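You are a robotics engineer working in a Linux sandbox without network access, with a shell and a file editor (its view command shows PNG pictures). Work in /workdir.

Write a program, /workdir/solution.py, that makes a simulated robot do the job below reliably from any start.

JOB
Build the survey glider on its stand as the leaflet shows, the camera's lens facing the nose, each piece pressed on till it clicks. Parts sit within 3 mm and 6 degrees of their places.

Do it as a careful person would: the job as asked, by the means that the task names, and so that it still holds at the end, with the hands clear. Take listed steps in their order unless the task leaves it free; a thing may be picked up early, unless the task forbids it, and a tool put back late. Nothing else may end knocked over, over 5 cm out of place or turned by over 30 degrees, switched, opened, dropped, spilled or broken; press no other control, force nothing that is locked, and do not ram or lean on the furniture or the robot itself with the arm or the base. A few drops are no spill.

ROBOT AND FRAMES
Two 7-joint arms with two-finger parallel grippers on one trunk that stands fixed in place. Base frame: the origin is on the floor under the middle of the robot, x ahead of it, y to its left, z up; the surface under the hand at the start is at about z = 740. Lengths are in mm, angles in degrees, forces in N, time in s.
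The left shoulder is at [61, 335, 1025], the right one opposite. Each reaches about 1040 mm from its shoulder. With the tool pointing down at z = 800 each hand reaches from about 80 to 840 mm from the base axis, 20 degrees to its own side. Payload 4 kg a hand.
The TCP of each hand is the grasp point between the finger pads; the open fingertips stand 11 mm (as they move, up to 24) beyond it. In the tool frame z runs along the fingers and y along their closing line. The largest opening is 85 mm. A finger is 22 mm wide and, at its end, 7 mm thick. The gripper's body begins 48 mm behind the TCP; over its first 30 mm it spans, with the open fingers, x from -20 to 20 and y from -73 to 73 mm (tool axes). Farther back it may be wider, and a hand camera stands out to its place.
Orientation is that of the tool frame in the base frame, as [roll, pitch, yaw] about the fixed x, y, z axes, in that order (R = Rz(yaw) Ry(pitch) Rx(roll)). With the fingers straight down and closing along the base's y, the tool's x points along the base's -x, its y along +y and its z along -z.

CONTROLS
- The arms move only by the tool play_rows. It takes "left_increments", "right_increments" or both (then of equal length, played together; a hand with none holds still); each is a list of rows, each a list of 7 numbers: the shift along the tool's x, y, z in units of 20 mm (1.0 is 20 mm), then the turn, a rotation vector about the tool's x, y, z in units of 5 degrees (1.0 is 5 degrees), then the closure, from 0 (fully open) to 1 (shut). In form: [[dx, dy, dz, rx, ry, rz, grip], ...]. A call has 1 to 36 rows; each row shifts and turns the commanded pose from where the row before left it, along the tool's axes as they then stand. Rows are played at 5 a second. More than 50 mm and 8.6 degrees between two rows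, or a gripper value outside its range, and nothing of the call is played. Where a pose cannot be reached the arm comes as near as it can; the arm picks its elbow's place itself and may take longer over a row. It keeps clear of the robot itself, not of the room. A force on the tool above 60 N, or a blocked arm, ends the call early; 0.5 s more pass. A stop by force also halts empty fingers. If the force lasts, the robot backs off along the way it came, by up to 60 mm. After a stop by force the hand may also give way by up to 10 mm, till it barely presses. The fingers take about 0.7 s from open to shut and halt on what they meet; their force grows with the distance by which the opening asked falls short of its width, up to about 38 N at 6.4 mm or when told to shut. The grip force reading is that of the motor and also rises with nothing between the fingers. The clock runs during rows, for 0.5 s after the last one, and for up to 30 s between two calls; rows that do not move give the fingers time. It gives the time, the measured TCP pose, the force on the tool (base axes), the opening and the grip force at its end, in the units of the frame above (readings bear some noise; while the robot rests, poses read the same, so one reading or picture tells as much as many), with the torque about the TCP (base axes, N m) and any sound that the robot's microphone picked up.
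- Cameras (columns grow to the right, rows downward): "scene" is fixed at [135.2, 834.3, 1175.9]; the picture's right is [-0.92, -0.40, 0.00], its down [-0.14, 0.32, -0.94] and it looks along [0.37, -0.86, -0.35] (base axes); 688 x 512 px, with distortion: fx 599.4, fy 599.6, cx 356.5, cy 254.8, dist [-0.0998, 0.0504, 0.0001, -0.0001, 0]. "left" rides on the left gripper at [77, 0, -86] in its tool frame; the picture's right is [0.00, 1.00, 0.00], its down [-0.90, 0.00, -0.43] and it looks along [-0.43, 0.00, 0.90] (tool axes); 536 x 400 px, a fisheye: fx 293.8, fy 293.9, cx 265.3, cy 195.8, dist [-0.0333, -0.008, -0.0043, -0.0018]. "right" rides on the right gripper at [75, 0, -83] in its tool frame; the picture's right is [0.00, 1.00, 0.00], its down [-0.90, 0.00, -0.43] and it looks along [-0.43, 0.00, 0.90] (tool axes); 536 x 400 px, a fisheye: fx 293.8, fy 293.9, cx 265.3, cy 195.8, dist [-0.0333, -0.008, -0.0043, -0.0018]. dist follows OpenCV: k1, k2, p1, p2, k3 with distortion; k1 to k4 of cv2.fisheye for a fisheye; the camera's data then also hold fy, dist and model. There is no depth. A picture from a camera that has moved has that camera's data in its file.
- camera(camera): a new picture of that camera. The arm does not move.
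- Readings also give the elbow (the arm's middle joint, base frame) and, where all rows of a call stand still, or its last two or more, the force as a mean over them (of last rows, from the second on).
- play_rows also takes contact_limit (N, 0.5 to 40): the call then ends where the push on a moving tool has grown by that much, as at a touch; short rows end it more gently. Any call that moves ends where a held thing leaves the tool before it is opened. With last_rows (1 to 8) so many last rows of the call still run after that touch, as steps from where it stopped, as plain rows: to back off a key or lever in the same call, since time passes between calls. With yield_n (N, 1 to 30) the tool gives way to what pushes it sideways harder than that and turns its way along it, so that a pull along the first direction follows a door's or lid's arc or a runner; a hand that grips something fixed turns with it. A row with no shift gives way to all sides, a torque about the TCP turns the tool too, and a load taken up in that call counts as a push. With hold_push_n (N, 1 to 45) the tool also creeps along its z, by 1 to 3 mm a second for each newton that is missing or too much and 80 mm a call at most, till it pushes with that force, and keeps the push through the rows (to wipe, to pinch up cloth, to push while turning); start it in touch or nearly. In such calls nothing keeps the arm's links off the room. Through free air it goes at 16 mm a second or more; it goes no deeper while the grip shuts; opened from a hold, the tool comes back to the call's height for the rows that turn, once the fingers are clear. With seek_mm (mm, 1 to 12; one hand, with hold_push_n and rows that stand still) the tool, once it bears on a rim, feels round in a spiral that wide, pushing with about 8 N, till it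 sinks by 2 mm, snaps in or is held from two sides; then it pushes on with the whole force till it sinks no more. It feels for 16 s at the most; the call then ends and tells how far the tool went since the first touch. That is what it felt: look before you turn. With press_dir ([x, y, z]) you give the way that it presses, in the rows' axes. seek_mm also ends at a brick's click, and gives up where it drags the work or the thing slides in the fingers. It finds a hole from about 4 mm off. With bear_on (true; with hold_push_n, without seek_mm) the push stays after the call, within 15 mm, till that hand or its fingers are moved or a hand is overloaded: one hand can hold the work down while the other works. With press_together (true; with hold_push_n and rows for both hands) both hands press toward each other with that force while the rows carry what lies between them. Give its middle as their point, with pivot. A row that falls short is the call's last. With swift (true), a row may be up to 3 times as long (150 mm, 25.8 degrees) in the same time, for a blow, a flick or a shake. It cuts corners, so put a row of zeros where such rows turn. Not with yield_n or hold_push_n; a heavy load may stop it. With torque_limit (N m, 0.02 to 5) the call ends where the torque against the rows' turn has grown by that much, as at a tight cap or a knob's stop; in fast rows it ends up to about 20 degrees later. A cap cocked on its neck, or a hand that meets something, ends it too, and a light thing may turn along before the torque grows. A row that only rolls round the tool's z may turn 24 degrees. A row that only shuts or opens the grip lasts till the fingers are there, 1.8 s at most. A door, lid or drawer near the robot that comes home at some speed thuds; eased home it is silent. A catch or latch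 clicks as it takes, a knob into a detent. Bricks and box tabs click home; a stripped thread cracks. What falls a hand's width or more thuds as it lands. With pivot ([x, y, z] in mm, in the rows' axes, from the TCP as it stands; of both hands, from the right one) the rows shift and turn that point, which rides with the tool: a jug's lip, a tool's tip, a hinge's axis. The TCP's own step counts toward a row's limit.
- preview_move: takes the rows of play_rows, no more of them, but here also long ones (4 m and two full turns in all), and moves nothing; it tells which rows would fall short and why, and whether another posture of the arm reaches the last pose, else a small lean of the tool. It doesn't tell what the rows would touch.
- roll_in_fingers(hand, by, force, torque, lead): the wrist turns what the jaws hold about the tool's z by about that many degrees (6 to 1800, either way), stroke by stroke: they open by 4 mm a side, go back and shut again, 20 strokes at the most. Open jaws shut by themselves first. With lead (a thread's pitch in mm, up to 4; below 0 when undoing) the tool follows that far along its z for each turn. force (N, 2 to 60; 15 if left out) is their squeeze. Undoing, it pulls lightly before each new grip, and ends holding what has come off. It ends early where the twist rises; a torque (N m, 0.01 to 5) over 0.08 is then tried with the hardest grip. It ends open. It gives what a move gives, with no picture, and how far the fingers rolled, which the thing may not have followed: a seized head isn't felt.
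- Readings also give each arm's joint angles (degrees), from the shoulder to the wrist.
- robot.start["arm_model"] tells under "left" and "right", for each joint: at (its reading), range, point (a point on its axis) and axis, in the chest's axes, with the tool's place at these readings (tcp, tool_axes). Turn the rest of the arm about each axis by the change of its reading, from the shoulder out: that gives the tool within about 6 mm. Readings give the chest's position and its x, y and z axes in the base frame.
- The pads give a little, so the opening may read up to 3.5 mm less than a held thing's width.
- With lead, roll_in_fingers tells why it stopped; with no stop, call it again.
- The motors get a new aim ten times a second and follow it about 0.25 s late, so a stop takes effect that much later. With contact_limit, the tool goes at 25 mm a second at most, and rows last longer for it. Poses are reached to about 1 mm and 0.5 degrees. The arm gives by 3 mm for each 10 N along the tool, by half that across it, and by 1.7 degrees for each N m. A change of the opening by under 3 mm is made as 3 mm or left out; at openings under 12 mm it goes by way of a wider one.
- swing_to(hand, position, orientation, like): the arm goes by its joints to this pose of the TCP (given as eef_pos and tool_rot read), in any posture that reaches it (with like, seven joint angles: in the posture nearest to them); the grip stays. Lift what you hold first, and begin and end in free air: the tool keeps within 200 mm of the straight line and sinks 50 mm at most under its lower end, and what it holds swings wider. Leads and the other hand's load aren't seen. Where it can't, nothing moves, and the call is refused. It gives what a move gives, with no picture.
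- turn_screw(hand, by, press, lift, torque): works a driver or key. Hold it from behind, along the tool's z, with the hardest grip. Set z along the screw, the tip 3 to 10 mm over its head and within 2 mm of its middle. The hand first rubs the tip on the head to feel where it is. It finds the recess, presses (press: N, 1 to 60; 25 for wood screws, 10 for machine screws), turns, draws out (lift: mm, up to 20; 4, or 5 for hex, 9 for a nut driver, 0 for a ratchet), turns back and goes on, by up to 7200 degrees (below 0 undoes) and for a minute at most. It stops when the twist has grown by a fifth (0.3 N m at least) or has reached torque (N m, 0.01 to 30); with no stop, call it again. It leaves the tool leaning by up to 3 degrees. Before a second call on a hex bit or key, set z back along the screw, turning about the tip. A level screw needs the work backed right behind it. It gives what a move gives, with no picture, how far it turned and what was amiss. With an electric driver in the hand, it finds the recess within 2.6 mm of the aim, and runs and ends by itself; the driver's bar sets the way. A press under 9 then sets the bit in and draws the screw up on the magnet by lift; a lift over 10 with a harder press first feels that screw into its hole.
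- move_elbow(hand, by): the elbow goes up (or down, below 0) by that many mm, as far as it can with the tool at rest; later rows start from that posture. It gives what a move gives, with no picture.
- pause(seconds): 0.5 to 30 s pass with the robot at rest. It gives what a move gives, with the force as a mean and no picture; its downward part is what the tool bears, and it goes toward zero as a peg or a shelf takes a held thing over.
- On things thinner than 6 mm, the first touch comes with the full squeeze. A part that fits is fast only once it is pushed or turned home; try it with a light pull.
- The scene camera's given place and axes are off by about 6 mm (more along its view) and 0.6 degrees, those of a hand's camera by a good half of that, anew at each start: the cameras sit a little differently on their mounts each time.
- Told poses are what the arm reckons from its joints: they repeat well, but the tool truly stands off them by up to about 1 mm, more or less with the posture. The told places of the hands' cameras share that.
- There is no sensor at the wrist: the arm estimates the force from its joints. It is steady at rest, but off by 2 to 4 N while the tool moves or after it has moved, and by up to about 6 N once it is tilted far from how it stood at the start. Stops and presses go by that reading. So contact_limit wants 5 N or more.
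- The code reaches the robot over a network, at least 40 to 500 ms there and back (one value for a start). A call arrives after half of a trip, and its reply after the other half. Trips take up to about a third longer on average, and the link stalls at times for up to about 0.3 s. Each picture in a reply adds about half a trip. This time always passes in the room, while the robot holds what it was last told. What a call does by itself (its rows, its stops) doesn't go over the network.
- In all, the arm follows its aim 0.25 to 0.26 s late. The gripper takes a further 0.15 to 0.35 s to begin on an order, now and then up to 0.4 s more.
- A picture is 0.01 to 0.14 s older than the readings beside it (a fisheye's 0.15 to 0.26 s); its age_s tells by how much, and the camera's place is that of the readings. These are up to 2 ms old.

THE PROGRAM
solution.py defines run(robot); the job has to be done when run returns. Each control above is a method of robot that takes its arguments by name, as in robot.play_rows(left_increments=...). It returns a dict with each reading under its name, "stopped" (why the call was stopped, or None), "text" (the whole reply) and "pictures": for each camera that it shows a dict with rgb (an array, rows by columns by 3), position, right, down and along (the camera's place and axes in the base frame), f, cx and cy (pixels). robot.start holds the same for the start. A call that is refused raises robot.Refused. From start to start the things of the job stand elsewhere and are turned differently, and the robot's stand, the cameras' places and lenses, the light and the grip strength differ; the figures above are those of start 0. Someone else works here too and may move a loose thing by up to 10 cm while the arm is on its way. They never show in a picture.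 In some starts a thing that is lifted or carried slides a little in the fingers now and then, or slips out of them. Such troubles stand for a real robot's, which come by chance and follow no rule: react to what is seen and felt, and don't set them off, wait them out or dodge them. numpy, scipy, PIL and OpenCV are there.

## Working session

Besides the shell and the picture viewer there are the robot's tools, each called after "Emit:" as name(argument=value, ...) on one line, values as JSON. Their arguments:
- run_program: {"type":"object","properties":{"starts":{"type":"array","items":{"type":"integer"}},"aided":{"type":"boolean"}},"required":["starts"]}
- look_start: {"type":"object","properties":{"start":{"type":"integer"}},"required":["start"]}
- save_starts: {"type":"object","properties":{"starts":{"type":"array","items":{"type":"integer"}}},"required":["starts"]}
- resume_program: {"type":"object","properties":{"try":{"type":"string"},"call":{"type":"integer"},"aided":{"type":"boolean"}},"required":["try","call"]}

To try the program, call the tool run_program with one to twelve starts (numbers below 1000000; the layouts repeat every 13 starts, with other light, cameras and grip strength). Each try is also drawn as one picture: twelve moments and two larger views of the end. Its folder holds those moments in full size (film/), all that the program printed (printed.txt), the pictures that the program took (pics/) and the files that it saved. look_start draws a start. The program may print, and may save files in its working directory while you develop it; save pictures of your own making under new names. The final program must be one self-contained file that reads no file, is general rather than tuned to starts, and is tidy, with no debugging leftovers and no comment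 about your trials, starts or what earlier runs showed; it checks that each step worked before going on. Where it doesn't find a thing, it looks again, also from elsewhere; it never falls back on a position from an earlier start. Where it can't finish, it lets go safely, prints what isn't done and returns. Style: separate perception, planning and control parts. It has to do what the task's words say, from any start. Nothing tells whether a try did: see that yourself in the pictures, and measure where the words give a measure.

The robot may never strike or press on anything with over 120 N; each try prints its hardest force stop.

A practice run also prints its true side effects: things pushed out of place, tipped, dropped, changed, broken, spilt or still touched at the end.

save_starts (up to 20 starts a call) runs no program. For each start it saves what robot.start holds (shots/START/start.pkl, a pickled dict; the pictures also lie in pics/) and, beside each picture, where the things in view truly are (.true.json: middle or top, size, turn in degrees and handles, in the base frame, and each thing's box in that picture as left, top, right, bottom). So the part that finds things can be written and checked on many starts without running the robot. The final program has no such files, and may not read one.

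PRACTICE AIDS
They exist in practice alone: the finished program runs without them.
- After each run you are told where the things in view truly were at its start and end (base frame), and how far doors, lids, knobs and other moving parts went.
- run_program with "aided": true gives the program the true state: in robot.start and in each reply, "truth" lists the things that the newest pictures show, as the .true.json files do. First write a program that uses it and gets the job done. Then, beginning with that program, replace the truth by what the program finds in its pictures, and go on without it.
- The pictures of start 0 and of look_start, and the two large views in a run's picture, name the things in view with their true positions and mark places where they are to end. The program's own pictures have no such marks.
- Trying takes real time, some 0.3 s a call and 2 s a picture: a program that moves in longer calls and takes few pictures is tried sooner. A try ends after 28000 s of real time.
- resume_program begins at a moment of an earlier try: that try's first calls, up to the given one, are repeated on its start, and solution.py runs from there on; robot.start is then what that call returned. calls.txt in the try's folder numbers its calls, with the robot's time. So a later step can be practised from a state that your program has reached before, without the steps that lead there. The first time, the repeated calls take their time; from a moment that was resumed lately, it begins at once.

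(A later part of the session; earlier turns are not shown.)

```bash
cd /workdir; cat src/e_plan.py
```

```text
# ======================================================================================================
# Planning: the scene, and ways through it
# ======================================================================================================

@dataclass(eq=False)
class Piece:
    """A loose piece. It has no place while it is missing or in a hand."""
    kind: Kind
    place: np.ndarray = None


@dataclass
class Hold:
    """A piece in a hand; inside is its pose in the tool frame. A doubtful one is to be put down and looked at anew."""
    hand: str
    piece: Piece
    inside: np.ndarray
    grip: Grip
    passed: bool = False
    doubtful: bool = False


class Scene:
    """What is known of the workplace.

    base is the beam's frame on the stand, and built lists (kind, seat) in that frame; setbacks lists the
    (hand, pose) at which something has failed during the present step.
    """

    def __init__(self, arms):
        self.arms = arms
        self.board = self.leaflet = self.base = self.hold = None
        self.built, self.to_do, self.setbacks = [(STAND, (0, 0, -POST_HEIGHT))], list(STEPS), []
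        self.loose = [Piece(kind) for kind in KINDS if kind is not STAND for _ in range(kind.count)]

    def missing(self):
        return [piece for piece in self.loose if piece.place is None and not (self.hold and self.hold.piece is piece)]

    def mark_done(self, step, piece, seat):
        self.to_do.remove(step)
        self.setbacks.clear()
        self.loose.remove(piece)
        self.built.append((step.kind, step.seat))
        if step.kind is BEAM:
            self.base = self.base @ seat

    def wariness(self, hand, tool):
        """The cost of going back to about where this hand has had setbacks."""
        differences = [apart(tool, at) for which, at in self.setbacks if which == hand]
        return sum(2.5 * ramp(distance, 200, 120) * ramp(twist, 35, 5) for distance, twist in differences)

    def after(self, steps):
        """The scene with the pieces of these steps on the glider."""
        later = copy.copy(self)
        later.built = self.built + [(step.kind, step.seat) for step in steps]
        return later

    def surroundings(self, but=()):
        """The (shape, pose) of all that stands on the table, apart from the glider."""
        return [(RACK, self.board), (LEAFLET, self.leaflet),
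                *[(piece.kind.shape, piece.place) for piece in self.loose if piece.place is not None and piece not in but]]

    def glider(self):
        return [] if self.base is None else [(kind.shape, self.base @ shift(seat)) for kind, seat in self.built]

    def things(self, but=()):
        return self.surroundings(but) + self.glider()

    def obstacles(self, but=()):
        return [(GROUND, self.board), *self.things(but)]

    def hand(self, hand, tool=None, opening=None):
        """The (shape, pose) of a hand and of what it holds; as it stands now, unless told otherwise."""
        tool = self.arms.tool(hand) if tool is None else tool
        parts = [(gripper(self.arms.opening(hand) if opening is None else opening), tool)]
        if self.hold and self.hold.hand == hand:
            parts.append((self.hold.piece.kind.shape, tool @ self.hold.inside))
        return parts


def arms_touch(tools):
    """Whether the two arms come too near each other with the hands at these poses."""
    lines = []
    for hand, tool in tools.items():
        arm = posture(hand, tool)
        joints = SHOULDER * [1, SIDE[hand], 1], arm.elbow, arm.wrist, apply(tool, -190 * Z)
        lines.append(np.vstack([np.linspace(a, b, 7) for a, b in zip(joints, joints[1:])]))
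    return np.linalg.norm(lines[0][:, None] - lines[1], axis=2).min() < 140


def routes(scene, hand, goal, opening):
    """Clear ways to a pose, the best first, each as a list of legs (pose, roll).

    A held piece is carried low and over the board, so that it stays on the table if it should fall.
    """
    start, idle = scene.arms.tool(hand), scene.arms.tool(other(hand))
    obstacles = scene.obstacles() + scene.hand(other(hand))
    carrying = bool(scene.hold) and scene.hold.hand == hand

    def room(tool):
        return min(gap(shape, place, obstacles) for shape, place in scene.hand(hand, tool, opening))

    ends = [(tool, min(room(tool), 12) - 1) for tool in (start, goal)]
    crowded = arms_touch({hand: start, other(hand): idle})

    def passable(tool):
        margin = min(12, *[least + 0.12 * np.linalg.norm(tool[:3, 3] - end[:3, 3]) for end, least in ends])
        near_start = np.linalg.norm(tool[:3, 3] - start[:3, 3]) < 120
        return room(tool) > margin and (crowded and near_start or not arms_touch({hand: tool, other(hand): idle}))

    def length(a, b, roll):
        twist = np.hypot(roll, angle(a[:3, 2], b[:3, 2]))
        height = max(0, (a[2, 3] + b[2, 3]) / 2 - 880)
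        astray = max(0, beyond_board(b[:3, 3], scene.board, -50) - beyond_board(a[:3, 3], scene.board, -50))
        return max(np.linalg.norm(a[:3, 3] - b[:3, 3]), 3 * twist) + 80 + carrying * (2 * height + 15 * astray)

    stops = [goal, start, home(hand)]
    for end in (start, goal):
        inward = unit((SHOULDER * [1, SIDE[hand], 0] - end[:3, 3]) * [1, 1, 0])
        stops += [shift(Z * 45) @ end, shift(Z * 100) @ end, end @ shift(-Z * 80), shift(170 * Z + 110 * inward) @ end,
                  *[shift(70 * aside) @ end for aside in (X, -X, Y, -Y)], frame(end[:3, 1], -Z, end[:3, 3] + 50 * Z)]
    ahead = [0] + [length(stop, goal, swing_and_roll(stop, goal)[1]) for stop in stops[1:]]
    queue = [(0.0, 0, 0.0, 1, 1, scene.arms.joints(hand), [])] * bool(passable(goal))
    reached, order = set(), itertools.count(1)
    while queue:
        _, _, cost, last, here, joints, legs = heapq.heappop(queue)
        if here in reached:
            continue
        if legs:
            poses = between(stops[last], stops[here], 20, 6, legs[-1][1])[1:]
            joints = settled(hand, follow(hand, joints, poses), stops[here])
            if joints is None or not all(map(passable, poses[::-1])):
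                continue
        if here == 0:
            yield legs
            continue
        reached.add(here)
        for there in set(range(len(stops))) - reached:
            short = swing_and_roll(stops[here], stops[there])[1]
            for roll in [short] + [short - np.copysign(360, short)] * (abs(short) > 40):
                total, way = cost + length(stops[here], stops[there], roll), legs + [(stops[there], roll)]
                heapq.heappush(queue, (total + ahead[there], next(order), total, here, there, joints, way))


def viewpoints(scene, hand, mount, target, other_eye):
    """Poses from which a hand's camera sees a point from the side, across the other camera's sight; best first."""
    obstacles, busy = scene.obstacles() + scene.hand(other(hand)), scene.arms.tool(other(hand))
    level, queue = np.array([1.0, 1, 0]), []
    for bearing, slope, distance in itertools.product(range(0, 360, 30), (22, 38), (180, 250)):
        sight = turn(Z * bearing) @ turn(Y * (90 + slope))
        eye = target - distance * sight[:3, 2]
        in_line = abs(unit(sight[:3, 2] * level) @ unit((target - other_eye) * level))
        reaching_over = ramp(SIDE[hand] * (eye - target)[1], 120, -60)
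        cost = 0.6 * in_line + reaching_over + distance / 250 + slope / 80
        for roll, nod in itertools.product((0, 180, 70, -70, 125, -125), (8, 22, 36)):
            rotation = (sight @ turn(Z * roll) @ turn(Y * nod))[:3, :3]
            tool = pose(rotation, eye - rotation @ mount[:3, 3])
            arm = posture(hand, tool)
            if arm.strain < 0.8 and abs(arm.wrist[1]) < 560 and arm.wrist[2] > 960:
                effort = 1.5 * arm.strain + abs(nod - 15) / 100 + apart(tool, scene.arms.tool(hand))[1] / 400
                queue.append((cost + effort + scene.wariness(hand, tool), tool))
    marks = target + np.array(list(itertools.product((-8, 8), (-8, 8), (-12, 10))))
    for _, tool in sorted(queue, key=lambda entry: entry[0]):
        shape, eye = gripper(FULL_OPENING), apply(tool, mount[:3, 3])
        if (apply(tool, shape.corners)[:, 2].min() > BOARD_TOP + 70 and gap(shape, tool, obstacles, 25) > 20
                and not arms_touch({hand: tool, other(hand): busy})
                and hidden(eye, marks, [(fingers(FULL_OPENING), tool), *obstacles]).mean() < 0.3):
            yield tool


def hidden(eye, points, things):
    """Which points something hides from the eye, not counting what lies just around them."""
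    return first_hit(eye, unit(points - eye), things) < np.linalg.norm(points - eye, axis=1) - 28


# ======================================================================================================
# Planning: picking, passing, seating and putting down
# ======================================================================================================

PASSING_COST, PUTTING_DOWN_COST, NUDGING_COST = 2.0, 8.0, 14.0
OVERHANGING = (GREEN_WING, RED_WING, TAILPLANE)


@dataclass
class Seating:
    """seat is the piece's pose in the beam's frame."""
    cost: float
    seat: np.ndarray


@dataclass
class Meeting:
    """place is where the piece is held out; grasp is how the other hand takes it."""
    cost: float
    place: np.ndarray
    grasp: Grasp


@dataclass
class Pick:
    """The hand goes to the tool pose along its fingers, with these at this opening."""
    cost: float
    hand: str
    piece: Piece
    grasp: Grasp
    tool: np.ndarray
    opening: float


def backed_off(tool, opening, things):
    """The nearest pose back along the fingers at which they are clear of all things, as if they were shut too."""
    poses = [tool @ shift(-Z * back) for back in range(30, 101, 10)]
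    return next((at for at in poses if all(gap(gripper(o), at, things) > 11 for o in (0, opening))), poses[-1])


def lookout(scene, hand, pick):
    """A pose above a grasp and a little aside, for a first close look."""
    poses = [shift(Z * height) @ pick.tool @ shift(Y * aside) for height in (80, 115, 55) for aside in (35, -35, 0)]
    return next((at for at in poses if posture(hand, at).strain < 0.85 and gap(gripper(FULL_OPENING), at, scene.obstacles()) > 12),
                backed_off(pick.tool, FULL_OPENING, scene.things()))


def on_line(tool, goal):
    """Whether a hand has only to go along its fingers to get to a pose."""
    return np.linalg.norm(apply(inverse(goal), tool[:3, 3])[:2]) < 3 and apart(tool, goal)[1] < 4


def gripped(grasp, before):
    """A piece's pose in the tool frame once the pads have squared and centred it, from the pose before."""
    planned = inverse(grasp.tool)
    tips = apply(grasp.tool, Z * fingertip(grasp.grip.width))
    return shift((apply(before, tips) - apply(planned, tips)) * [1, 0, 1]) @ planned


def nearest_grasp(hold):
    """The grasp that a hold was meant to be."""
    return min((grasp for grasp in hold.piece.kind.grasps if grasp.grip is hold.grip),
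               key=lambda grasp: sum(apart(grasp.tool, inverse(hold.inside))))


def cheapest(options):
    return min((option for option in options if option), key=lambda option: option.cost, default=None)


class StepPlanner:
    """Plans for one line of the leaflet, in the scene as it is known now."""

    def __init__(self, scene, step):
        self.scene, self.step, self.kind = scene, step, step.kind
        self.seatings, self.sequels = {}, {}

    def seating(self, hand, inside, width):
        """How a hand that holds the piece like this can press it on, or None."""
        obstacles, found = self.scene.obstacles(), []
        for twin in STAND.twins if self.kind is BEAM else self.kind.twins:
            seat = shift(self.step.seat) @ twin
            tool = self.scene.base @ seat @ inverse(inside)
            lean = angle(tool[:3, 2], -Z)
            strain = max(posture(hand, shift(Z * height) @ tool).strain for height in (0, self.step.stroke + 25))
            if lean < 35 and strain < 0.92:
                rooms = [min(gap(gripper(opening), shift(Z * height) @ tool, obstacles, 4) for opening in (width, width + 10))
                         for height in (0, 7)]
                if rooms[1] > 0.5:
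                    cost = 2 * strain ** 2 + lean / 60 + 1.5 * ramp(rooms[0], 2, -1) + self.scene.wariness(hand, tool)
                    cost += 0.6 * crowding(self.scene, self.scene.base @ seat) if self.kind is BEAM else 0
                    found.append(Seating(cost, seat))
        return cheapest(found)

    def seating_with(self, hand, grasp):
        if (hand, grasp.family) not in self.seatings:
            self.seatings[hand, grasp.family] = self.seating(hand, inverse(grasp.tool), grasp.grip.width)
        return self.seatings[hand, grasp.family]

    def meeting(self, giver, inside, width, near):
        """How a hand that holds the piece like this can pass it to the other one for seating, or None."""
        giving, best = inverse(inside), None
        grips = [(gripper(width), giving), (gripper(width + 12), giving)]
        options = [(grasp.cost + seating.cost, grasp) for grasp in self.kind.grasps
                   if grasp.grip.use == PRESSING and angle(grasp.tool[:3, 2], giving[:3, 2]) > 65
                   and (seating := self.seating_with(other(giver), grasp))]
        for cost, grasp in sorted(options, key=lambda option: option[0]):
            if best and cost > best.cost - 0.8:
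                break
            room = gap(gripper(grasp.grip.width), grasp.tool, grips, 6)
            if room > 2 and (room := gap(gripper(grasp.grip.width + 14), grasp.tool, grips, room)) > 2:
                spot = self.meeting_place({giver: giving, other(giver): grasp.tool}, near)
                best = cheapest([best, spot and Meeting(cost + (6 - room) / 4 + spot[0], spot[1], grasp)])
        return best

    def meeting_place(self, tools, near):
        """The (cost, pose) of the piece, low over the board, at which both hands can hold it like this, or None."""
        left, right = tools["left"][:3, 2], tools["right"][:3, 2]
        vee = inverse(frame(right - left, 0.01 * tools["left"][:3, 0] - left - right, self.kind.shape.centre))
        points = [apply(self.scene.board, (x, y, z)) for x in (-50, 20) for y in (-240, -170, 170, 240) for z in (100, 150, 210)]
        options = [(np.linalg.norm((point - near)[:2]) / 600 + (point[2] - BOARD_TOP - 100) / 100
                    + (abs(swing) + abs(pitch) + abs(roll)) / 200, point, swing, pitch, roll)
                   for point in points for swing in (0, 25, -25, 50, -50) for pitch in (0, 20, 45) for roll in (0, 15, -15)]
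        obstacles, best = self.scene.obstacles(), None
        for cost, point, swing, pitch, roll in sorted(options, key=lambda option: option[0]):
            if best and cost > best[0] - 0.15:
                break
            place = shift(point) @ turn(Z * swing) @ turn(-Y * pitch) @ turn(X * roll) @ vee
            held, strain = {hand: place @ tool for hand, tool in tools.items()}, 0.0
            for hand, back in itertools.product(SIDE, (0, 70)):
                strain = strain if strain > 0.8 else max(strain, posture(hand, held[hand] @ shift(-Z * back)).strain)
            cost += 2 * strain ** 2 + sum(self.scene.wariness(hand, tool) for hand, tool in held.items())
            if strain > 0.8 or best and cost > best[0] or arms_touch(held):
                continue
            shapes = [(self.kind.shape, place), *[(gripper(50), tool) for tool in held.values()]]
            if all(gap(shape, at, obstacles, 25) > 20 and apply(at, shape.corners)[:, 2].min() > BOARD_TOP + 45
                   for shape, at in shapes):
                best = cost, place
        return best

    def sequel(self, hand, grasp, near):
        """What it costs to get the piece seated once this hand holds it like this."""
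        if (hand, grasp.family) not in self.sequels:
            seating = grasp.grip.use == PRESSING and self.seating_with(hand, grasp)
            meeting = not seating and grasp.grip.use != SHIFTING and self.meeting(hand, inverse(grasp.tool), grasp.grip.width, near)
            self.sequels[hand, grasp.family] = (seating.cost if seating else PASSING_COST + meeting.cost if meeting
                                                else PUTTING_DOWN_COST)
        return self.sequels[hand, grasp.family]

    def pick(self, pieces, hands=tuple(SIDE), limit=np.inf):
        return plan_pick(self.scene, pieces, hands, limit, self.sequel)


def approach(scene, hand, piece, grasp):
    """How a hand can take a lying piece with this grasp, or None. At a cost, it may nudge other loose pieces."""
    width, tool = grasp.grip.width, piece.place @ grasp.tool
    rise = max(0.0, -gap(gripper(width), tool, [(GROUND, scene.board)]))
    tool = shift(Z * rise) @ tool
    strain = max(posture(hand, tool @ shift(-Z * back)).strain for back in (0, 60))
    if rise > 4 or strain > 0.92:
        return None
    itself, found = [(piece.kind.shape, piece.place)], []
    fixed = [(BOARD_EDGE, scene.board), *scene.things(but=scene.loose)]
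    for spare in (16, 9):
        opening = min(width + spare, FULL_OPENING)
        way = [(gripper(opening), tool @ shift(-Z * back)) for back in (0, 20, 45)] + [(gripper(width), tool)]
        if min(gap(shape, at, fixed, 2) for shape, at in way) > 1 and gap(*way[0], itself, 2) > 1:
            room = min(gap(shape, at, scene.things(but=[piece]), 7) for shape, at in way)
            cost = grasp.cost + 2 * strain ** 2 + rise / 4 + (spare < 16) / 2 + scene.wariness(hand, tool)
            cost += (7 - room) / 4 + NUDGING_COST * (room < 1.5)
            found += [Pick(cost, hand, piece, grasp, tool, opening)] * (room > -6)
    return cheapest(found)


def plan_pick(scene, pieces, hands=tuple(SIDE), limit=np.inf, sequel=None):
    """The best way to take one of these pieces, or None; sequel gives the cost of what has to follow a grasp."""
    options, best = [], None
    for piece, grasp in [(piece, grasp) for piece in pieces for grasp in piece.kind.grasps]:
        tool = piece.place @ grasp.tool
        lean = angle(tool[:3, 2], -Z)
        for hand in hands if lean < 36 else ():
            effort = lean / 40 + max(0, -SIDE[hand] * tool[1, 3]) / 300 + apart(tool, scene.arms.tool(hand))[1] / 400
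            least = effort + grasp.cost + 2 * posture(hand, tool).strain ** 2
            least += (PUTTING_DOWN_COST, PASSING_COST, 0)[grasp.grip.use] if sequel else 0
            options.append((least, effort, hand, piece, grasp))
    for least, effort, hand, piece, grasp in sorted(options, key=lambda option: option[0]):
        if least > (best.cost - 0.3 if best else limit):
            break
        if (pick := approach(scene, hand, piece, grasp)) and not (best and pick.cost + effort > best.cost):
            pick.cost += effort + (sequel(hand, grasp, piece.place[:3, 3]) if sequel else 0)
            best = cheapest([best, pick])
    return best if best and best.cost < limit else None


def planner_for(scene, kind):
    return StepPlanner(scene, next(step for step in scene.to_do if step.kind is kind))


@functools.lru_cache(None)
def shadow(step):
    """The room from a seated piece down to the board, in the beam's frame."""
    corners = step.kind.shape.corners + step.seat
    low, high = corners.min(0), corners.max(0)
    return Shape([Solid(None, box((low[0], high[0]), (low[1], high[1]), (-POST_HEIGHT, high[2])), 6)])


def crowding(scene, base):
    """How much the pieces that are needed after the wings would lie in their shadow, with the beam at this pose."""
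    shadows = [(shadow(step), base) for step in STEPS if step.kind in (GREEN_WING, RED_WING)]
    return sum(ramp(gap(piece.kind.shape, piece.place, shadows, 60), 60, 10) for piece in scene.loose
               if piece.place is not None and piece.kind not in (BEAM, LONG_PIN, SHORT_PIN, GREEN_WING))


def overshadowed(scene, step, pieces):
    """One of these pieces that would be hard to take once this step is done, or None."""
    later = scene.after([step])
    for piece in pieces if step.kind in OVERHANGING else ():
        room = gap(piece.kind.shape, piece.place, [(shadow(step), scene.base)], 80)
        if room < 80 and (now := planner_for(scene, piece.kind).pick([piece])):
            if room < 15 or not planner_for(later, piece.kind).pick([piece], limit=now.cost + 1.0):
                return piece
    return None


def blocking(scene, wanted, pieces):
    """One of these pieces that can be taken, and that keeps the fingers from one of the wanted ones, or None."""
    for target, piece in itertools.product(wanted, pieces):
        if piece is not target and gap(piece.kind.shape, piece.place, [(target.kind.shape, target.place)], 60) < 60:
            without = copy.copy(scene)
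            without.loose = [other_piece for other_piece in scene.loose if other_piece is not piece]
            if plan_pick(without, [target], limit=NUDGING_COST) and plan_pick(scene, [piece], limit=NUDGING_COST):
                return piece
    return None


def plan_put_down(scene):
    """A free place on the board for the held piece, if possible one from which it can be used in its turn; or None."""
    hold, kind, here = scene.hold, scene.hold.piece.kind, scene.arms.tool(scene.hold.hand)
    step = planner_for(scene, kind).step
    planner = StepPlanner(scene.after(scene.to_do[:scene.to_do.index(step)]), step)
    shadows = [(shadow(earlier), scene.base) for earlier in STEPS[:STEPS.index(step)] if earlier.kind in OVERHANGING]
    rest = kind.resting(kind.way_up(-inverse(hold.inside)[:3, 2]))
    places = [scene.board @ shift((x, y, 0)) @ turn(Z * yaw) @ rest
              for x in range(-120, 121, 30) for y in range(-345, 346, 30) for yaw in range(0, 360, 30)]
    things, found = scene.things(), []
    for place in sorted(places, key=lambda place: np.dot(apart(place @ inverse(hold.inside), here), (1, 0.5))):
        tool = place @ inverse(hold.inside)
        if (over_board(apply(place, kind.shape.corners), scene.board, -12).all()
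                and (room := gap(kind.shape, place, things, 22)) > 12 and posture(hold.hand, tool).strain < 0.7
                and gap(gripper(hold.grip.width + 16), tool, things) > 8):
            shade = 20 - gap(kind.shape, place, shadows, 20)
            pick = shade < 15 and planner.pick([Piece(kind, place)])
            cost = (pick.cost if pick else 2 * NUDGING_COST) + (22 - room + shade) / 5
            found.append((cost + 2 * scene.wariness(hold.hand, tool), place))
            if found[-1][0] < PASSING_COST + 2.5 or len(found) > 150:
                break
    return min(found, key=lambda entry: entry[0])[1] if found else None
```

```bash
cd /workdir; sed -n 1,260p src/g_job.py
```

```text
# ======================================================================================================
# The job
# ======================================================================================================

SURVEY_STATIONS = [(560, 340), (450, 220), (570, 100), (440, -10)]


class GiveUp(Exception):
    """The job can't be finished."""


class Mover:
    """Takes the hands through the scene."""

    def __init__(self, robot):
        self.rig = Rig(robot)
        self.eyes, self.scene = Eyes(self.rig), Scene(self.rig)

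    def holds(self, hand):
        return bool(self.scene.hold) and self.scene.hold.hand == hand

    def go(self, hand, goal, step=40.0, **options):
        """One straight move, which has to arrive, and with the held piece."""
        arrived = self.rig.move(hand, goal, step, **options)
        if self.scene.hold and self.rig.opening(self.scene.hold.hand) < 1.5:
            raise Slip("the fingers are empty")
        if not arrived:
            raise Mishap(f"the {hand} hand did not get where it should")

    @contextlib.contextmanager
    def attempt(self, hand, tool):
        """Notes a setback at this pose if what it encloses fails, other than by a slip."""
        try:
            yield
        except Mishap as mishap:
            self.scene.setbacks += [] if isinstance(mishap, Slip) else [(hand, tool)]
            raise

    def route(self, hand, goal, opening=0.0):
        """The legs of a clear way to a pose that the arm can follow, or None."""
        self.rig.lift_elbow(hand)
        ways = routes(self.scene, hand, goal, max(self.rig.opening(hand), opening))
        return next((legs for legs in itertools.islice(ways, 3) if self.rig.can_go(hand, legs)), None)

    def travel(self, hand, goal, opening=0.0, legs=None):
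        """Goes to a pose by a clear way, and brings empty fingers to an opening."""
        rig, scene, widest = self.rig, self.scene, gripper(max(self.rig.opening(hand), opening))
        with self.attempt(hand, goal):
            legs = legs or self.route(hand, goal, opening)
            for which in (other(hand), hand):
                if not legs and not self.parked(which) and (which == hand or not self.holds(which)):
                    self.park(which)
                    legs = self.route(hand, goal, opening)
            if not legs:
                raise Mishap(f"there is no clear way for the {hand} hand")
            for leg, roll in legs:
                if opening and gap(widest, rig.tool(hand), scene.obstacles() + scene.hand(other(hand))) > 8:
                    rig.order_opening(hand, opening)
                self.go(hand, leg, 20 if self.holds(hand) else 40, roll=roll)
                rig.lift_elbow(hand)
        if opening and abs(rig.opening(hand) - opening) > 4:
            rig.set_opening(hand, opening)

    def parked(self, hand):
        return apart(self.rig.tool(hand), home(hand))[0] < 15

    def park(self, hand):
        """Takes a hand home, and its arm back to the easy posture."""
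        rig = self.rig
        if not self.parked(hand):
            legs = self.route(hand, home(hand)) or next(routes(self.scene, hand, home(hand), rig.opening(hand)), [])
            for leg, roll in legs:
                if not rig.move(hand, leg, roll=roll):
                    break
                rig.lift_elbow(hand)
            self.rise(hand, 1030)
        if not self.parked(hand) or np.abs(rig.joints(hand) - posture(hand, home(hand)).joints).max() > 45:
            rig.swing(hand, home(hand))
        if not self.parked(hand):
            raise Mishap(f"the {hand} hand can't get home")

    def rise(self, hand, height):
        tool = self.rig.tool(hand)
        if tool[2, 3] < height - 5:
            self.rig.move(hand, shift(Z * (height - tool[2, 3])) @ tool)


class Finder(Mover):
    """Finds out where things are, and keeps track of them."""

    def __init__(self, robot):
        super().__init__(robot)
        self.false_finds, self.last_sighting, self.searched = [], np.zeros(3), False

    def lose(self, piece, last_place):
        piece.place, self.last_sighting, self.searched = None, last_place[:3, 3], False

    def survey(self):
        """Brings the hands home, calibrates the cameras and finds the board, the leaflet and the kit."""
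        rig, eyes, scene = self.rig, self.eyes, self.scene
        views = {hand: [eyes.view(hand, rig.reading["pictures"][hand])] for hand in SIDE}
        for hand in SIDE:
            self.rise(hand, 1070)
        for hand in ("right", "left", "right"):
            if not self.parked(hand) and not rig.swing(hand, home(hand)):
                rig.move(hand, home(hand))
        for aside in (0, 70):
            for hand in SIDE:
                for x, y in SURVEY_STATIONS:
                    rig.move(hand, pose(home(hand)[:3, :3], (x - aside, (y + aside) * SIDE[hand], 1040 + aside / 2)))
                    views[hand].append(eyes.view(hand))
                rig.move(hand, home(hand))
            scene.board = eyes.calibrate(views)
            if scene.board is not None:
                scene.leaflet = find_leaflet(views["left"] + views["right"], scene.board)
                return self.identify(views["left"] + views["right"], 0.42)
        raise GiveUp("the board is nowhere to be seen")

    def identify(self, views, least_support):
        """Looks for the stand and the pieces, where these are missing, in some views."""
        scene = self.scene
        if scene.base is None:
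            for _, stand_body in discover([STAND], views, scene.things(), scene.board):
                bodies = [glider_body(scene.built, stand_body.place @ twin) for twin in STAND.twins]
                for body in bodies:
                    fit([body], best_views(views, body.shape, body.place), scene.surroundings())
                best = max(bodies, key=lambda body: body.evidence)
                scene.base = best.place if best.support > least_support - 0.1 else None
        for _, group in itertools.groupby(scene.missing(), lambda piece: piece.kind.colour):
            group = list(group)
            for kind, body in discover([piece.kind for piece in group], views, scene.things() + self.false_finds, scene.board):
                if body.support > least_support:
                    next(piece for piece in group if piece.kind is kind and piece.place is None).place = body.place

    def search(self):
        """Looks for what is missing from more and more places, first near where it was last seen."""
        scene, views, self.searched = self.scene, [], True
        for height, spots in ((260, ((50, 310), (-40, 190), (50, 70), (-40, -40))),
                              (190, ((-70, 330), (70, 210), (-70, 90), (70, -30), (-30, -190)))):
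            stations = [(hand, pose(home(hand)[:3, :3], np.minimum(apply(scene.board, (x, y * SIDE[hand], height)), (620, 999, 1040))))
                        for hand in SIDE for x, y in spots]
            stations.sort(key=lambda station: np.linalg.norm(apply(station[1], (-60, 0, height)) - self.last_sighting))
            for index, (hand, tool) in enumerate(stations):
                if scene.base is not None and not scene.missing():
                    return
                self.park(other(hand))
                if not self.holds(hand) and (legs := self.route(hand, tool, FULL_OPENING)):
                    self.travel(hand, tool, FULL_OPENING, legs)
                    views.append(self.eyes.view(hand))
                if index == len(stations) - 1:
                    self.identify(views, 0.42)
                elif len(views) > 1:
                    self.identify(views[-3:], 0.62)
        if self.false_finds:
            self.false_finds = []
            self.identify(views, 0.42)

    def track(self, target, views):
        """Measures a lying piece and its neighbours again. Raises a Mishap if one of them is no longer there."""
        scene, expected = self.scene, target.place
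        near = [piece for piece in scene.loose if piece.place is not None
                and gap(piece.kind.shape, piece.place, [(target.kind.shape, expected)], 60) < 60]
        for piece in sorted(near, key=lambda piece: piece is not target):
            things = scene.things(but=[piece])
            body = remeasure(piece.kind, piece.place, views, things)
            support = min(body.support, support_in(body, views[-1]) + 0.1)
            if support > (piece.kind.fair_support if piece is target else 0.8) and body.seen > 60:
                piece.place = brought_to_rest(piece.kind, body, views[-1], scene.board, things)
            elif piece is target or support < 0.25 and body.seen > 150:
                self.lose(piece, piece.place)
                self.identify(views[-1:], 0.55)
                if piece.place is None:
                    self.false_finds += [(piece.kind.shape, expected)] if piece is target and support < 0.35 else []
                    raise Mishap(f"the {piece.kind.name} is no longer where it was seen")

    def sight_glider(self, views, in_the_way):
        """Measures the glider in a view from each hand, and with it how far the second arm disagrees with the first."""
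        scene = self.scene
        glider = glider_body(scene.built, scene.base)
        fit([glider], views, scene.surroundings() + [in_the_way], (12, 6, 3, 2), [(views[1:], OTHER_ARM_SLACK)])
        scene.base = glider.place if glider.support > 0.25 else None
        if scene.base is None:
            raise Mishap("the stand is no longer where it was seen")

    def sight_held(self, *hands, with_glider=False):
        """Measures the held piece, and the glider if asked, with these hands' cameras.

        Gives the piece's pose as the first of these hands has to take it, since the arms don't quite agree.
        """
        scene, hold, views = self.scene, self.scene.hold, [self.eyes.view(hand) for hand in hands]
        kind, own = hold.piece.kind, views[hands.index(hold.hand)]
        if with_glider:
            self.sight_glider(views, (kind.shape, own.tool @ hold.inside))
        body, inside = held_body(kind, hold.inside, own, views, scene.things(), [] if with_glider else views[1:])
        backwards = kind is LONG_PIN and len(views) > 1 and not hold.passed and is_reversed(body, scene.things())
        if body.support > 0.3:
            hold.inside = end_over_end(kind, inside) if backwards else inside
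        if backwards or body.support <= 0.3:
            hold.doubtful = True
            raise Mishap(f"the {kind.name} doesn't sit in the fingers as it should")
        return body.place

    def sight_seated(self, step, seat, hand):
        """The pose in the beam's frame of a piece that has been let go on its seat, or None if it isn't there."""
        scene, views = self.scene, [self.eyes.view(hand), self.eyes.view(other(hand))]
        self.sight_glider(views, (step.kind.shape, scene.base @ seat))
        body = seated_body(step, scene.base @ seat, views, scene.things())
        return inverse(scene.base) @ body.place if body.support > 0.4 else None


@dataclass
class Placing:
    """A piece that has been brought to its seat, and is not yet known to sit there; heard counts the sounds before."""
    hold: Hold
    seat: np.ndarray
    heard: int


class Builder(Finder):
    """Builds the glider."""

    def __init__(self, robot):
        super().__init__(robot)
        self.moved_aside, self.placing = [], None

    def build(self):
        self.survey()
        while self.scene.to_do:
            self.carry_out(self.scene.to_do[0])

    def carry_out(self, step):
        """Does whatever brings a step nearer, in the scene as it is, till its piece is seated."""
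        scene, mishaps = self.scene, 0
        for _ in range(40):
            try:
                self.advance(step)
            except Mishap as mishap:
                print(f"{step.name}: {mishap}")
                mishaps += 1
                self.recover(mishap, start_afresh=mishaps % 3 == 0)
            if step not in scene.to_do:
                return print(f"{step.name}: done")
            if mishaps > 9:
                break
        raise GiveUp(f"{step.name}: too many tries")

    def advance(self, step):
        scene, hold, planner = self.scene, self.scene.hold, StepPlanner(self.scene, step)
        if scene.base is None:
            self.search()
        if scene.base is None:
            raise GiveUp("the stand is nowhere to be seen")
        if not hold:
            return self.confirm(step) if self.placing else self.fetch(step)
        self.placing = None
        use = hold.grip.use if hold.piece.kind is step.kind and not hold.doubtful else SHIFTING
        if use == PRESSING and (seating := planner.seating(hold.hand, hold.inside, hold.grip.width)):
            return self.seat(step, seating.seat)
```

```bash
cd /workdir; sed -n 260,520p src/g_job.py
```

```text
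            return self.seat(step, seating.seat)
        near = self.rig.tool(hold.hand)[:3, 3]
        if use != SHIFTING and (meeting := planner.meeting(hold.hand, hold.inside, hold.grip.width, near)):
            return self.hand_over(meeting)
        return self.put_down()

    def recover(self, mishap, start_afresh):
        """Takes the empty hands home. To start afresh, a held piece is taken there too, and then put down."""
        scene = self.scene
        if scene.hold and isinstance(mishap, Slip):
            self.lose(scene.hold.piece, self.rig.tool(scene.hold.hand))
            scene.hold = None
        if scene.hold and start_afresh:
            scene.hold.doubtful = True
        for hand in sorted(SIDE, key=self.holds):
            if start_afresh or not self.holds(hand):
                with contextlib.suppress(Mishap):
                    self.park(hand)

    def fetch(self, step):
        """Picks up a piece for a step, or first moves aside one that is or would be in the way."""
        scene, planner = self.scene, StepPlanner(self.scene, step)
        needed = all(piece.place is None for piece in scene.loose if piece.kind is step.kind)
        if scene.missing() and (needed or not self.searched):
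            self.search()
        lying = [piece for piece in scene.loose if piece.place is not None]
        wanted = [piece for piece in lying if piece.kind is step.kind]
        if not wanted:
            raise GiveUp(f"the {step.kind.name} is nowhere to be seen")
        movable = [piece for piece in lying if piece not in self.moved_aside]
        aside = overshadowed(scene, step, [piece for piece in movable if piece not in wanted])
        plan = None if aside else planner.pick(wanted)
        if not aside and (not plan or plan.cost > NUDGING_COST):
            aside = blocking(scene, wanted, movable)
        if aside:
            self.take(plan_pick(scene, [aside]))
            if scene.hold:
                self.moved_aside.append(aside)
                self.put_down()
        elif plan:
            self.take(plan, planner.sequel)
        else:
            for piece in wanted:
                self.lose(piece, piece.place)
            raise Mishap(f"the fingers can't get at the {step.kind.name}")

    def take(self, plan, sequel=None):
        """Looks at a lying piece from near by, grips it and lifts it; or leaves it, if it lies worse than thought."""
        scene, rig, hand, piece = self.scene, self.rig, plan.hand, plan.piece
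        whole_cost, own_cost, views = plan.cost, approach(scene, hand, piece, plan.grasp).cost, []
        self.park(other(hand))
        self.travel(hand, lookout(scene, hand, plan), FULL_OPENING)
        for _ in range(3):
            views = views[-1:] + [self.eyes.view(hand)]
            self.track(piece, views)
            plan = approach(scene, hand, piece, plan.grasp)
            if not plan or plan.cost > own_cost + 1:
                if not (plan := plan_pick(scene, [piece], [hand], whole_cost + 4, sequel)):
                    return
                own_cost = approach(scene, hand, piece, plan.grasp).cost
            if len(views) > 1 and on_line(rig.tool(hand), plan.tool) and abs(rig.opening(hand) - plan.opening) < 4:
                break
            self.travel(hand, backed_off(plan.tool, plan.opening, scene.things()), plan.opening)
        self.close_on(hand, piece.kind, plan.tool, plan.grasp.grip.width)
        scene.hold = Hold(hand, piece, gripped(plan.grasp, inverse(rig.tool(hand)) @ piece.place), plan.grasp.grip)
        piece.place, self.false_finds = None, []
        self.go(hand, shift(Z * 30) @ rig.tool(hand), 15)
        self.sight_held(hand)

    def close_on(self, hand, kind, tool, width):
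        """Goes in gently and grips. Backs out again if the fingers meet something, or don't find that width."""
        rig, start, opening = self.rig, self.rig.tool(hand), self.rig.opening(hand)
        if rig.move(hand, tool, 12, contact_limit=10):
            with contextlib.suppress(Slip):
                rig.set_opening(hand, 0)
                if 0.94 * width < rig.opening(hand) < width + 4:
                    return
            rig.set_opening(hand, opening)
        rig.move(hand, start, 15)
        self.scene.setbacks.append((hand, tool))
        raise Mishap(f"the fingers did not get hold of the {kind.name}")

    def let_go(self, hand, width, things):
        """Opens the fingers a little, and draws them back till they are clear of these things."""
        self.rig.set_opening(hand, width + 11)
        self.go(hand, backed_off(self.rig.tool(hand), width + 11, things), 20)

    def hand_over(self, meeting):
        """Holds the piece out, and has the other hand take it."""
        scene, rig, hold, grasp = self.scene, self.rig, self.scene.hold, meeting.grasp
        giver, taker, kind, opening = hold.hand, other(hold.hand), hold.piece.kind, grasp.grip.width + 14
        self.travel(giver, meeting.place @ inverse(hold.inside))
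        place = rig.tool(giver) @ hold.inside
        for _ in range(3):
            self.travel(taker, backed_off(place @ grasp.tool, opening, scene.hand(giver)), opening)
            place = self.sight_held(taker, giver)
            if on_line(rig.tool(taker), place @ grasp.tool):
                break
        if min(gap(gripper(o), grasp.tool, [(gripper(hold.grip.width), inverse(hold.inside))])
               for o in (grasp.grip.width, opening)) < 1:
            raise Mishap(f"the {kind.name} has shifted in the fingers")
        self.close_on(taker, kind, place @ grasp.tool, grasp.grip.width)
        scene.hold = Hold(taker, hold.piece, gripped(grasp, inverse(rig.tool(taker)) @ place), grasp.grip, True)
        self.let_go(giver, hold.grip.width, scene.hand(taker))
        self.sight_held(taker, giver)

    def put_down(self):
        """Lays the held piece on a free spot of the board."""
        scene, rig, hold = self.scene, self.rig, self.scene.hold
        self.park(other(hold.hand))
        place = plan_put_down(scene)
        if place is None:
            raise GiveUp(f"there is no room to put the {hold.piece.kind.name} down")
        tool = place @ inverse(hold.inside)
        tool = shift(Z * max(0, -gap(gripper(hold.grip.width), tool, [(GROUND, scene.board)]))) @ tool
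        self.travel(hold.hand, shift(Z * (40 if hold.doubtful else 20)) @ tool)
        rig.move(hold.hand, shift(-Z) @ tool, 6, contact_limit=6)
        hold.piece.place, scene.hold = place, None
        self.let_go(hold.hand, hold.grip.width, scene.things())

    def seat(self, step, seat):
        """Brings the held piece to its seat, presses it on and lets go."""
        scene, rig, hold = self.scene, self.rig, self.scene.hold
        free, above = other(hold.hand), self.over(seat, step.stroke + 18)
        if SIDE[free] * (rig.tool(free) - above)[1, 3] < 40:
            self.park(free)
        self.travel(hold.hand, above)
        self.placing = Placing(hold, seat, len(rig.sounds))
        self.watch(free, apply(scene.base @ seat, Z * (step.stroke + 5)))
        with self.attempt(hold.hand, self.over(seat, 0)):
            self.insert(step, seat)
        self.release()

    def release(self):
        scene, hold = self.scene, self.scene.hold
        place, scene.hold = self.rig.tool(hold.hand) @ hold.inside, None
        self.let_go(hold.hand, hold.grip.width, scene.things() + [(hold.piece.kind.shape, place)])

    def clicked(self):
        """Whether the piece that is being placed has snapped on, and has not popped off again."""
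        return self.rig.sounds[self.placing.heard:][-1:] == ["snap"]

    def confirm(self, step):
        """Makes sure that a piece which has been let go has clicked and sits where it should; else presses it again."""
        scene, rig, hold, seat = self.scene, self.rig, self.placing.hold, self.placing.seat
        hand, grasp, holds_fast = hold.hand, nearest_grasp(hold).tool, False
        if self.parked(hand):
            self.travel(hand, shift(Z * (step.stroke + 50)) @ scene.base @ seat @ grasp, hold.grip.width + 11)
            self.watch(other(hand), apply(scene.base @ seat, Z * 20))
        for presses in range(5):
            place = self.sight_seated(step, seat, hand)
            if place is None or np.linalg.norm((place - seat)[:2, 3]) > 6 or apart(place, seat)[1] > 20:
                self.placing = None
                self.lose(hold.piece, scene.base @ seat)
                raise Mishap(f"the {step.kind.name} is not on its seat")
            error = offset(seat, place)
            askew = np.linalg.norm((offset(seat, place, step.kind.shape.centre) - error)[:2])
            in_place = np.linalg.norm(error[:2]) < 4.5 and error[2] < 2.5 and np.linalg.norm(error[3:]) < 5
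            if in_place and (askew < 2.2 or presses > 1) and (self.clicked() or holds_fast):
                self.placing = None
                return scene.mark_done(step, hold.piece, seat)
            if presses < 4:
                place = scene.base @ pose(seat[:3, :3], place[:3, 3])
                self.close_on(hand, step.kind, place @ grasp, hold.grip.width)
                scene.hold = replace(hold, inside=inverse(rig.tool(hand)) @ place)
                if presses == 3 and not self.clicked():
                    holds_fast = self.try_pull(step, seat, error[2])
                rig.push_down(hand, max(error[2], 0))
                self.release()
        raise Mishap(f"the {step.kind.name} does not go home")

    def try_pull(self, step, seat, height):
        """Pulls lightly at a piece that has not clicked. If it is loose, it may be the wrong way round: it is taken off."""
        rig, hold = self.rig, self.scene.hold
        start = rig.tool(hold.hand)
        rig.move(hold.hand, shift(Z * 9) @ start, 3, contact_limit=10)
        if self.height_over(seat) < height + 4:
            return rig.move(hold.hand, start, 3)
        hold.doubtful = True
        self.go(hold.hand, self.over(seat, step.stroke + 15), 6)
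        raise Mishap(f"the {step.kind.name} does not click")

    def over(self, seat, height):
        """The tool's pose that has the held piece at a height over its seat."""
        return self.scene.base @ shift(Z * height) @ seat @ inverse(self.scene.hold.inside)

    def watch(self, hand, point):
        """Brings the free hand to where its camera sees a point from the side; if it can't, it looks on from home."""
        other_eye = apply(self.rig.tool(other(hand)), self.eyes.mount[other(hand)][:3, 3])
        for _ in range(2):
            for _ in range(4):
                tool = next(viewpoints(self.scene, hand, self.eyes.mount[hand], point, other_eye), home(hand))
                if legs := self.route(hand, tool, FULL_OPENING):
                    return self.travel(hand, tool, FULL_OPENING, legs)
                self.scene.setbacks.append((hand, tool))
            self.park(hand)

    def insert(self, step, seat):
        """Lines the held piece up and presses, till it has gone on."""
        rig, hand = self.rig, self.scene.hold.hand
        for seek in (3, 5, 7):
            for height in (9, 4):
                self.height_over(seat)
                self.go(hand, self.over(shift(Y * step.aside) @ seat, step.stroke + height), 6)
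            rig.feel_in(hand, seek)
            if self.clicked():
                return
            if (height := self.height_over(seat)) < step.stroke - 5:
                return self.push_home(step, seat, height)
            self.go(hand, shift(Z * 16) @ rig.tool(hand), 8)
        raise Mishap(f"the {step.kind.name} does not go on")

    def push_home(self, step, seat, height):
        """Eases a piece that has gone on without a click, sets it straight and pushes again."""
        hand = self.scene.hold.hand
        for aside in (2 * step.aside, 3 * step.aside):
            self.rig.move(hand, self.over(shift(Y * aside * (height > 3)) @ seat, height + 2), 4)
            self.rig.push_down(hand, height + 2)
            if self.clicked() or (height := self.height_over(seat)) < 3:
                return

    def height_over(self, seat):
        """Measures the held piece and the glider with both cameras; gives the piece's height over its seat."""
        hand = self.scene.hold.hand
        place = self.sight_held(hand, other(hand), with_glider=True)
        return (inverse(self.scene.base) @ place - seat)[2, 3]

    def withdraw(self):
        """Puts down what is still held, and takes the hands clear."""
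        if self.scene.hold and self.scene.base is not None:
            with contextlib.suppress(Mishap, GiveUp):
                self.put_down()
        for hand in SIDE if self.scene.leaflet is not None else ():
            with contextlib.suppress(Mishap):
                self.park(hand)


def run(robot):
    builder = Builder(robot)
    try:
        builder.build()
    except GiveUp as reason:
        print(f"Stopping: {reason}.")
    builder.withdraw()
    left = [step.name for step in builder.scene.to_do]
    print("Not done: " + ", ".join(left) + "." if left else "The glider is built.")
```

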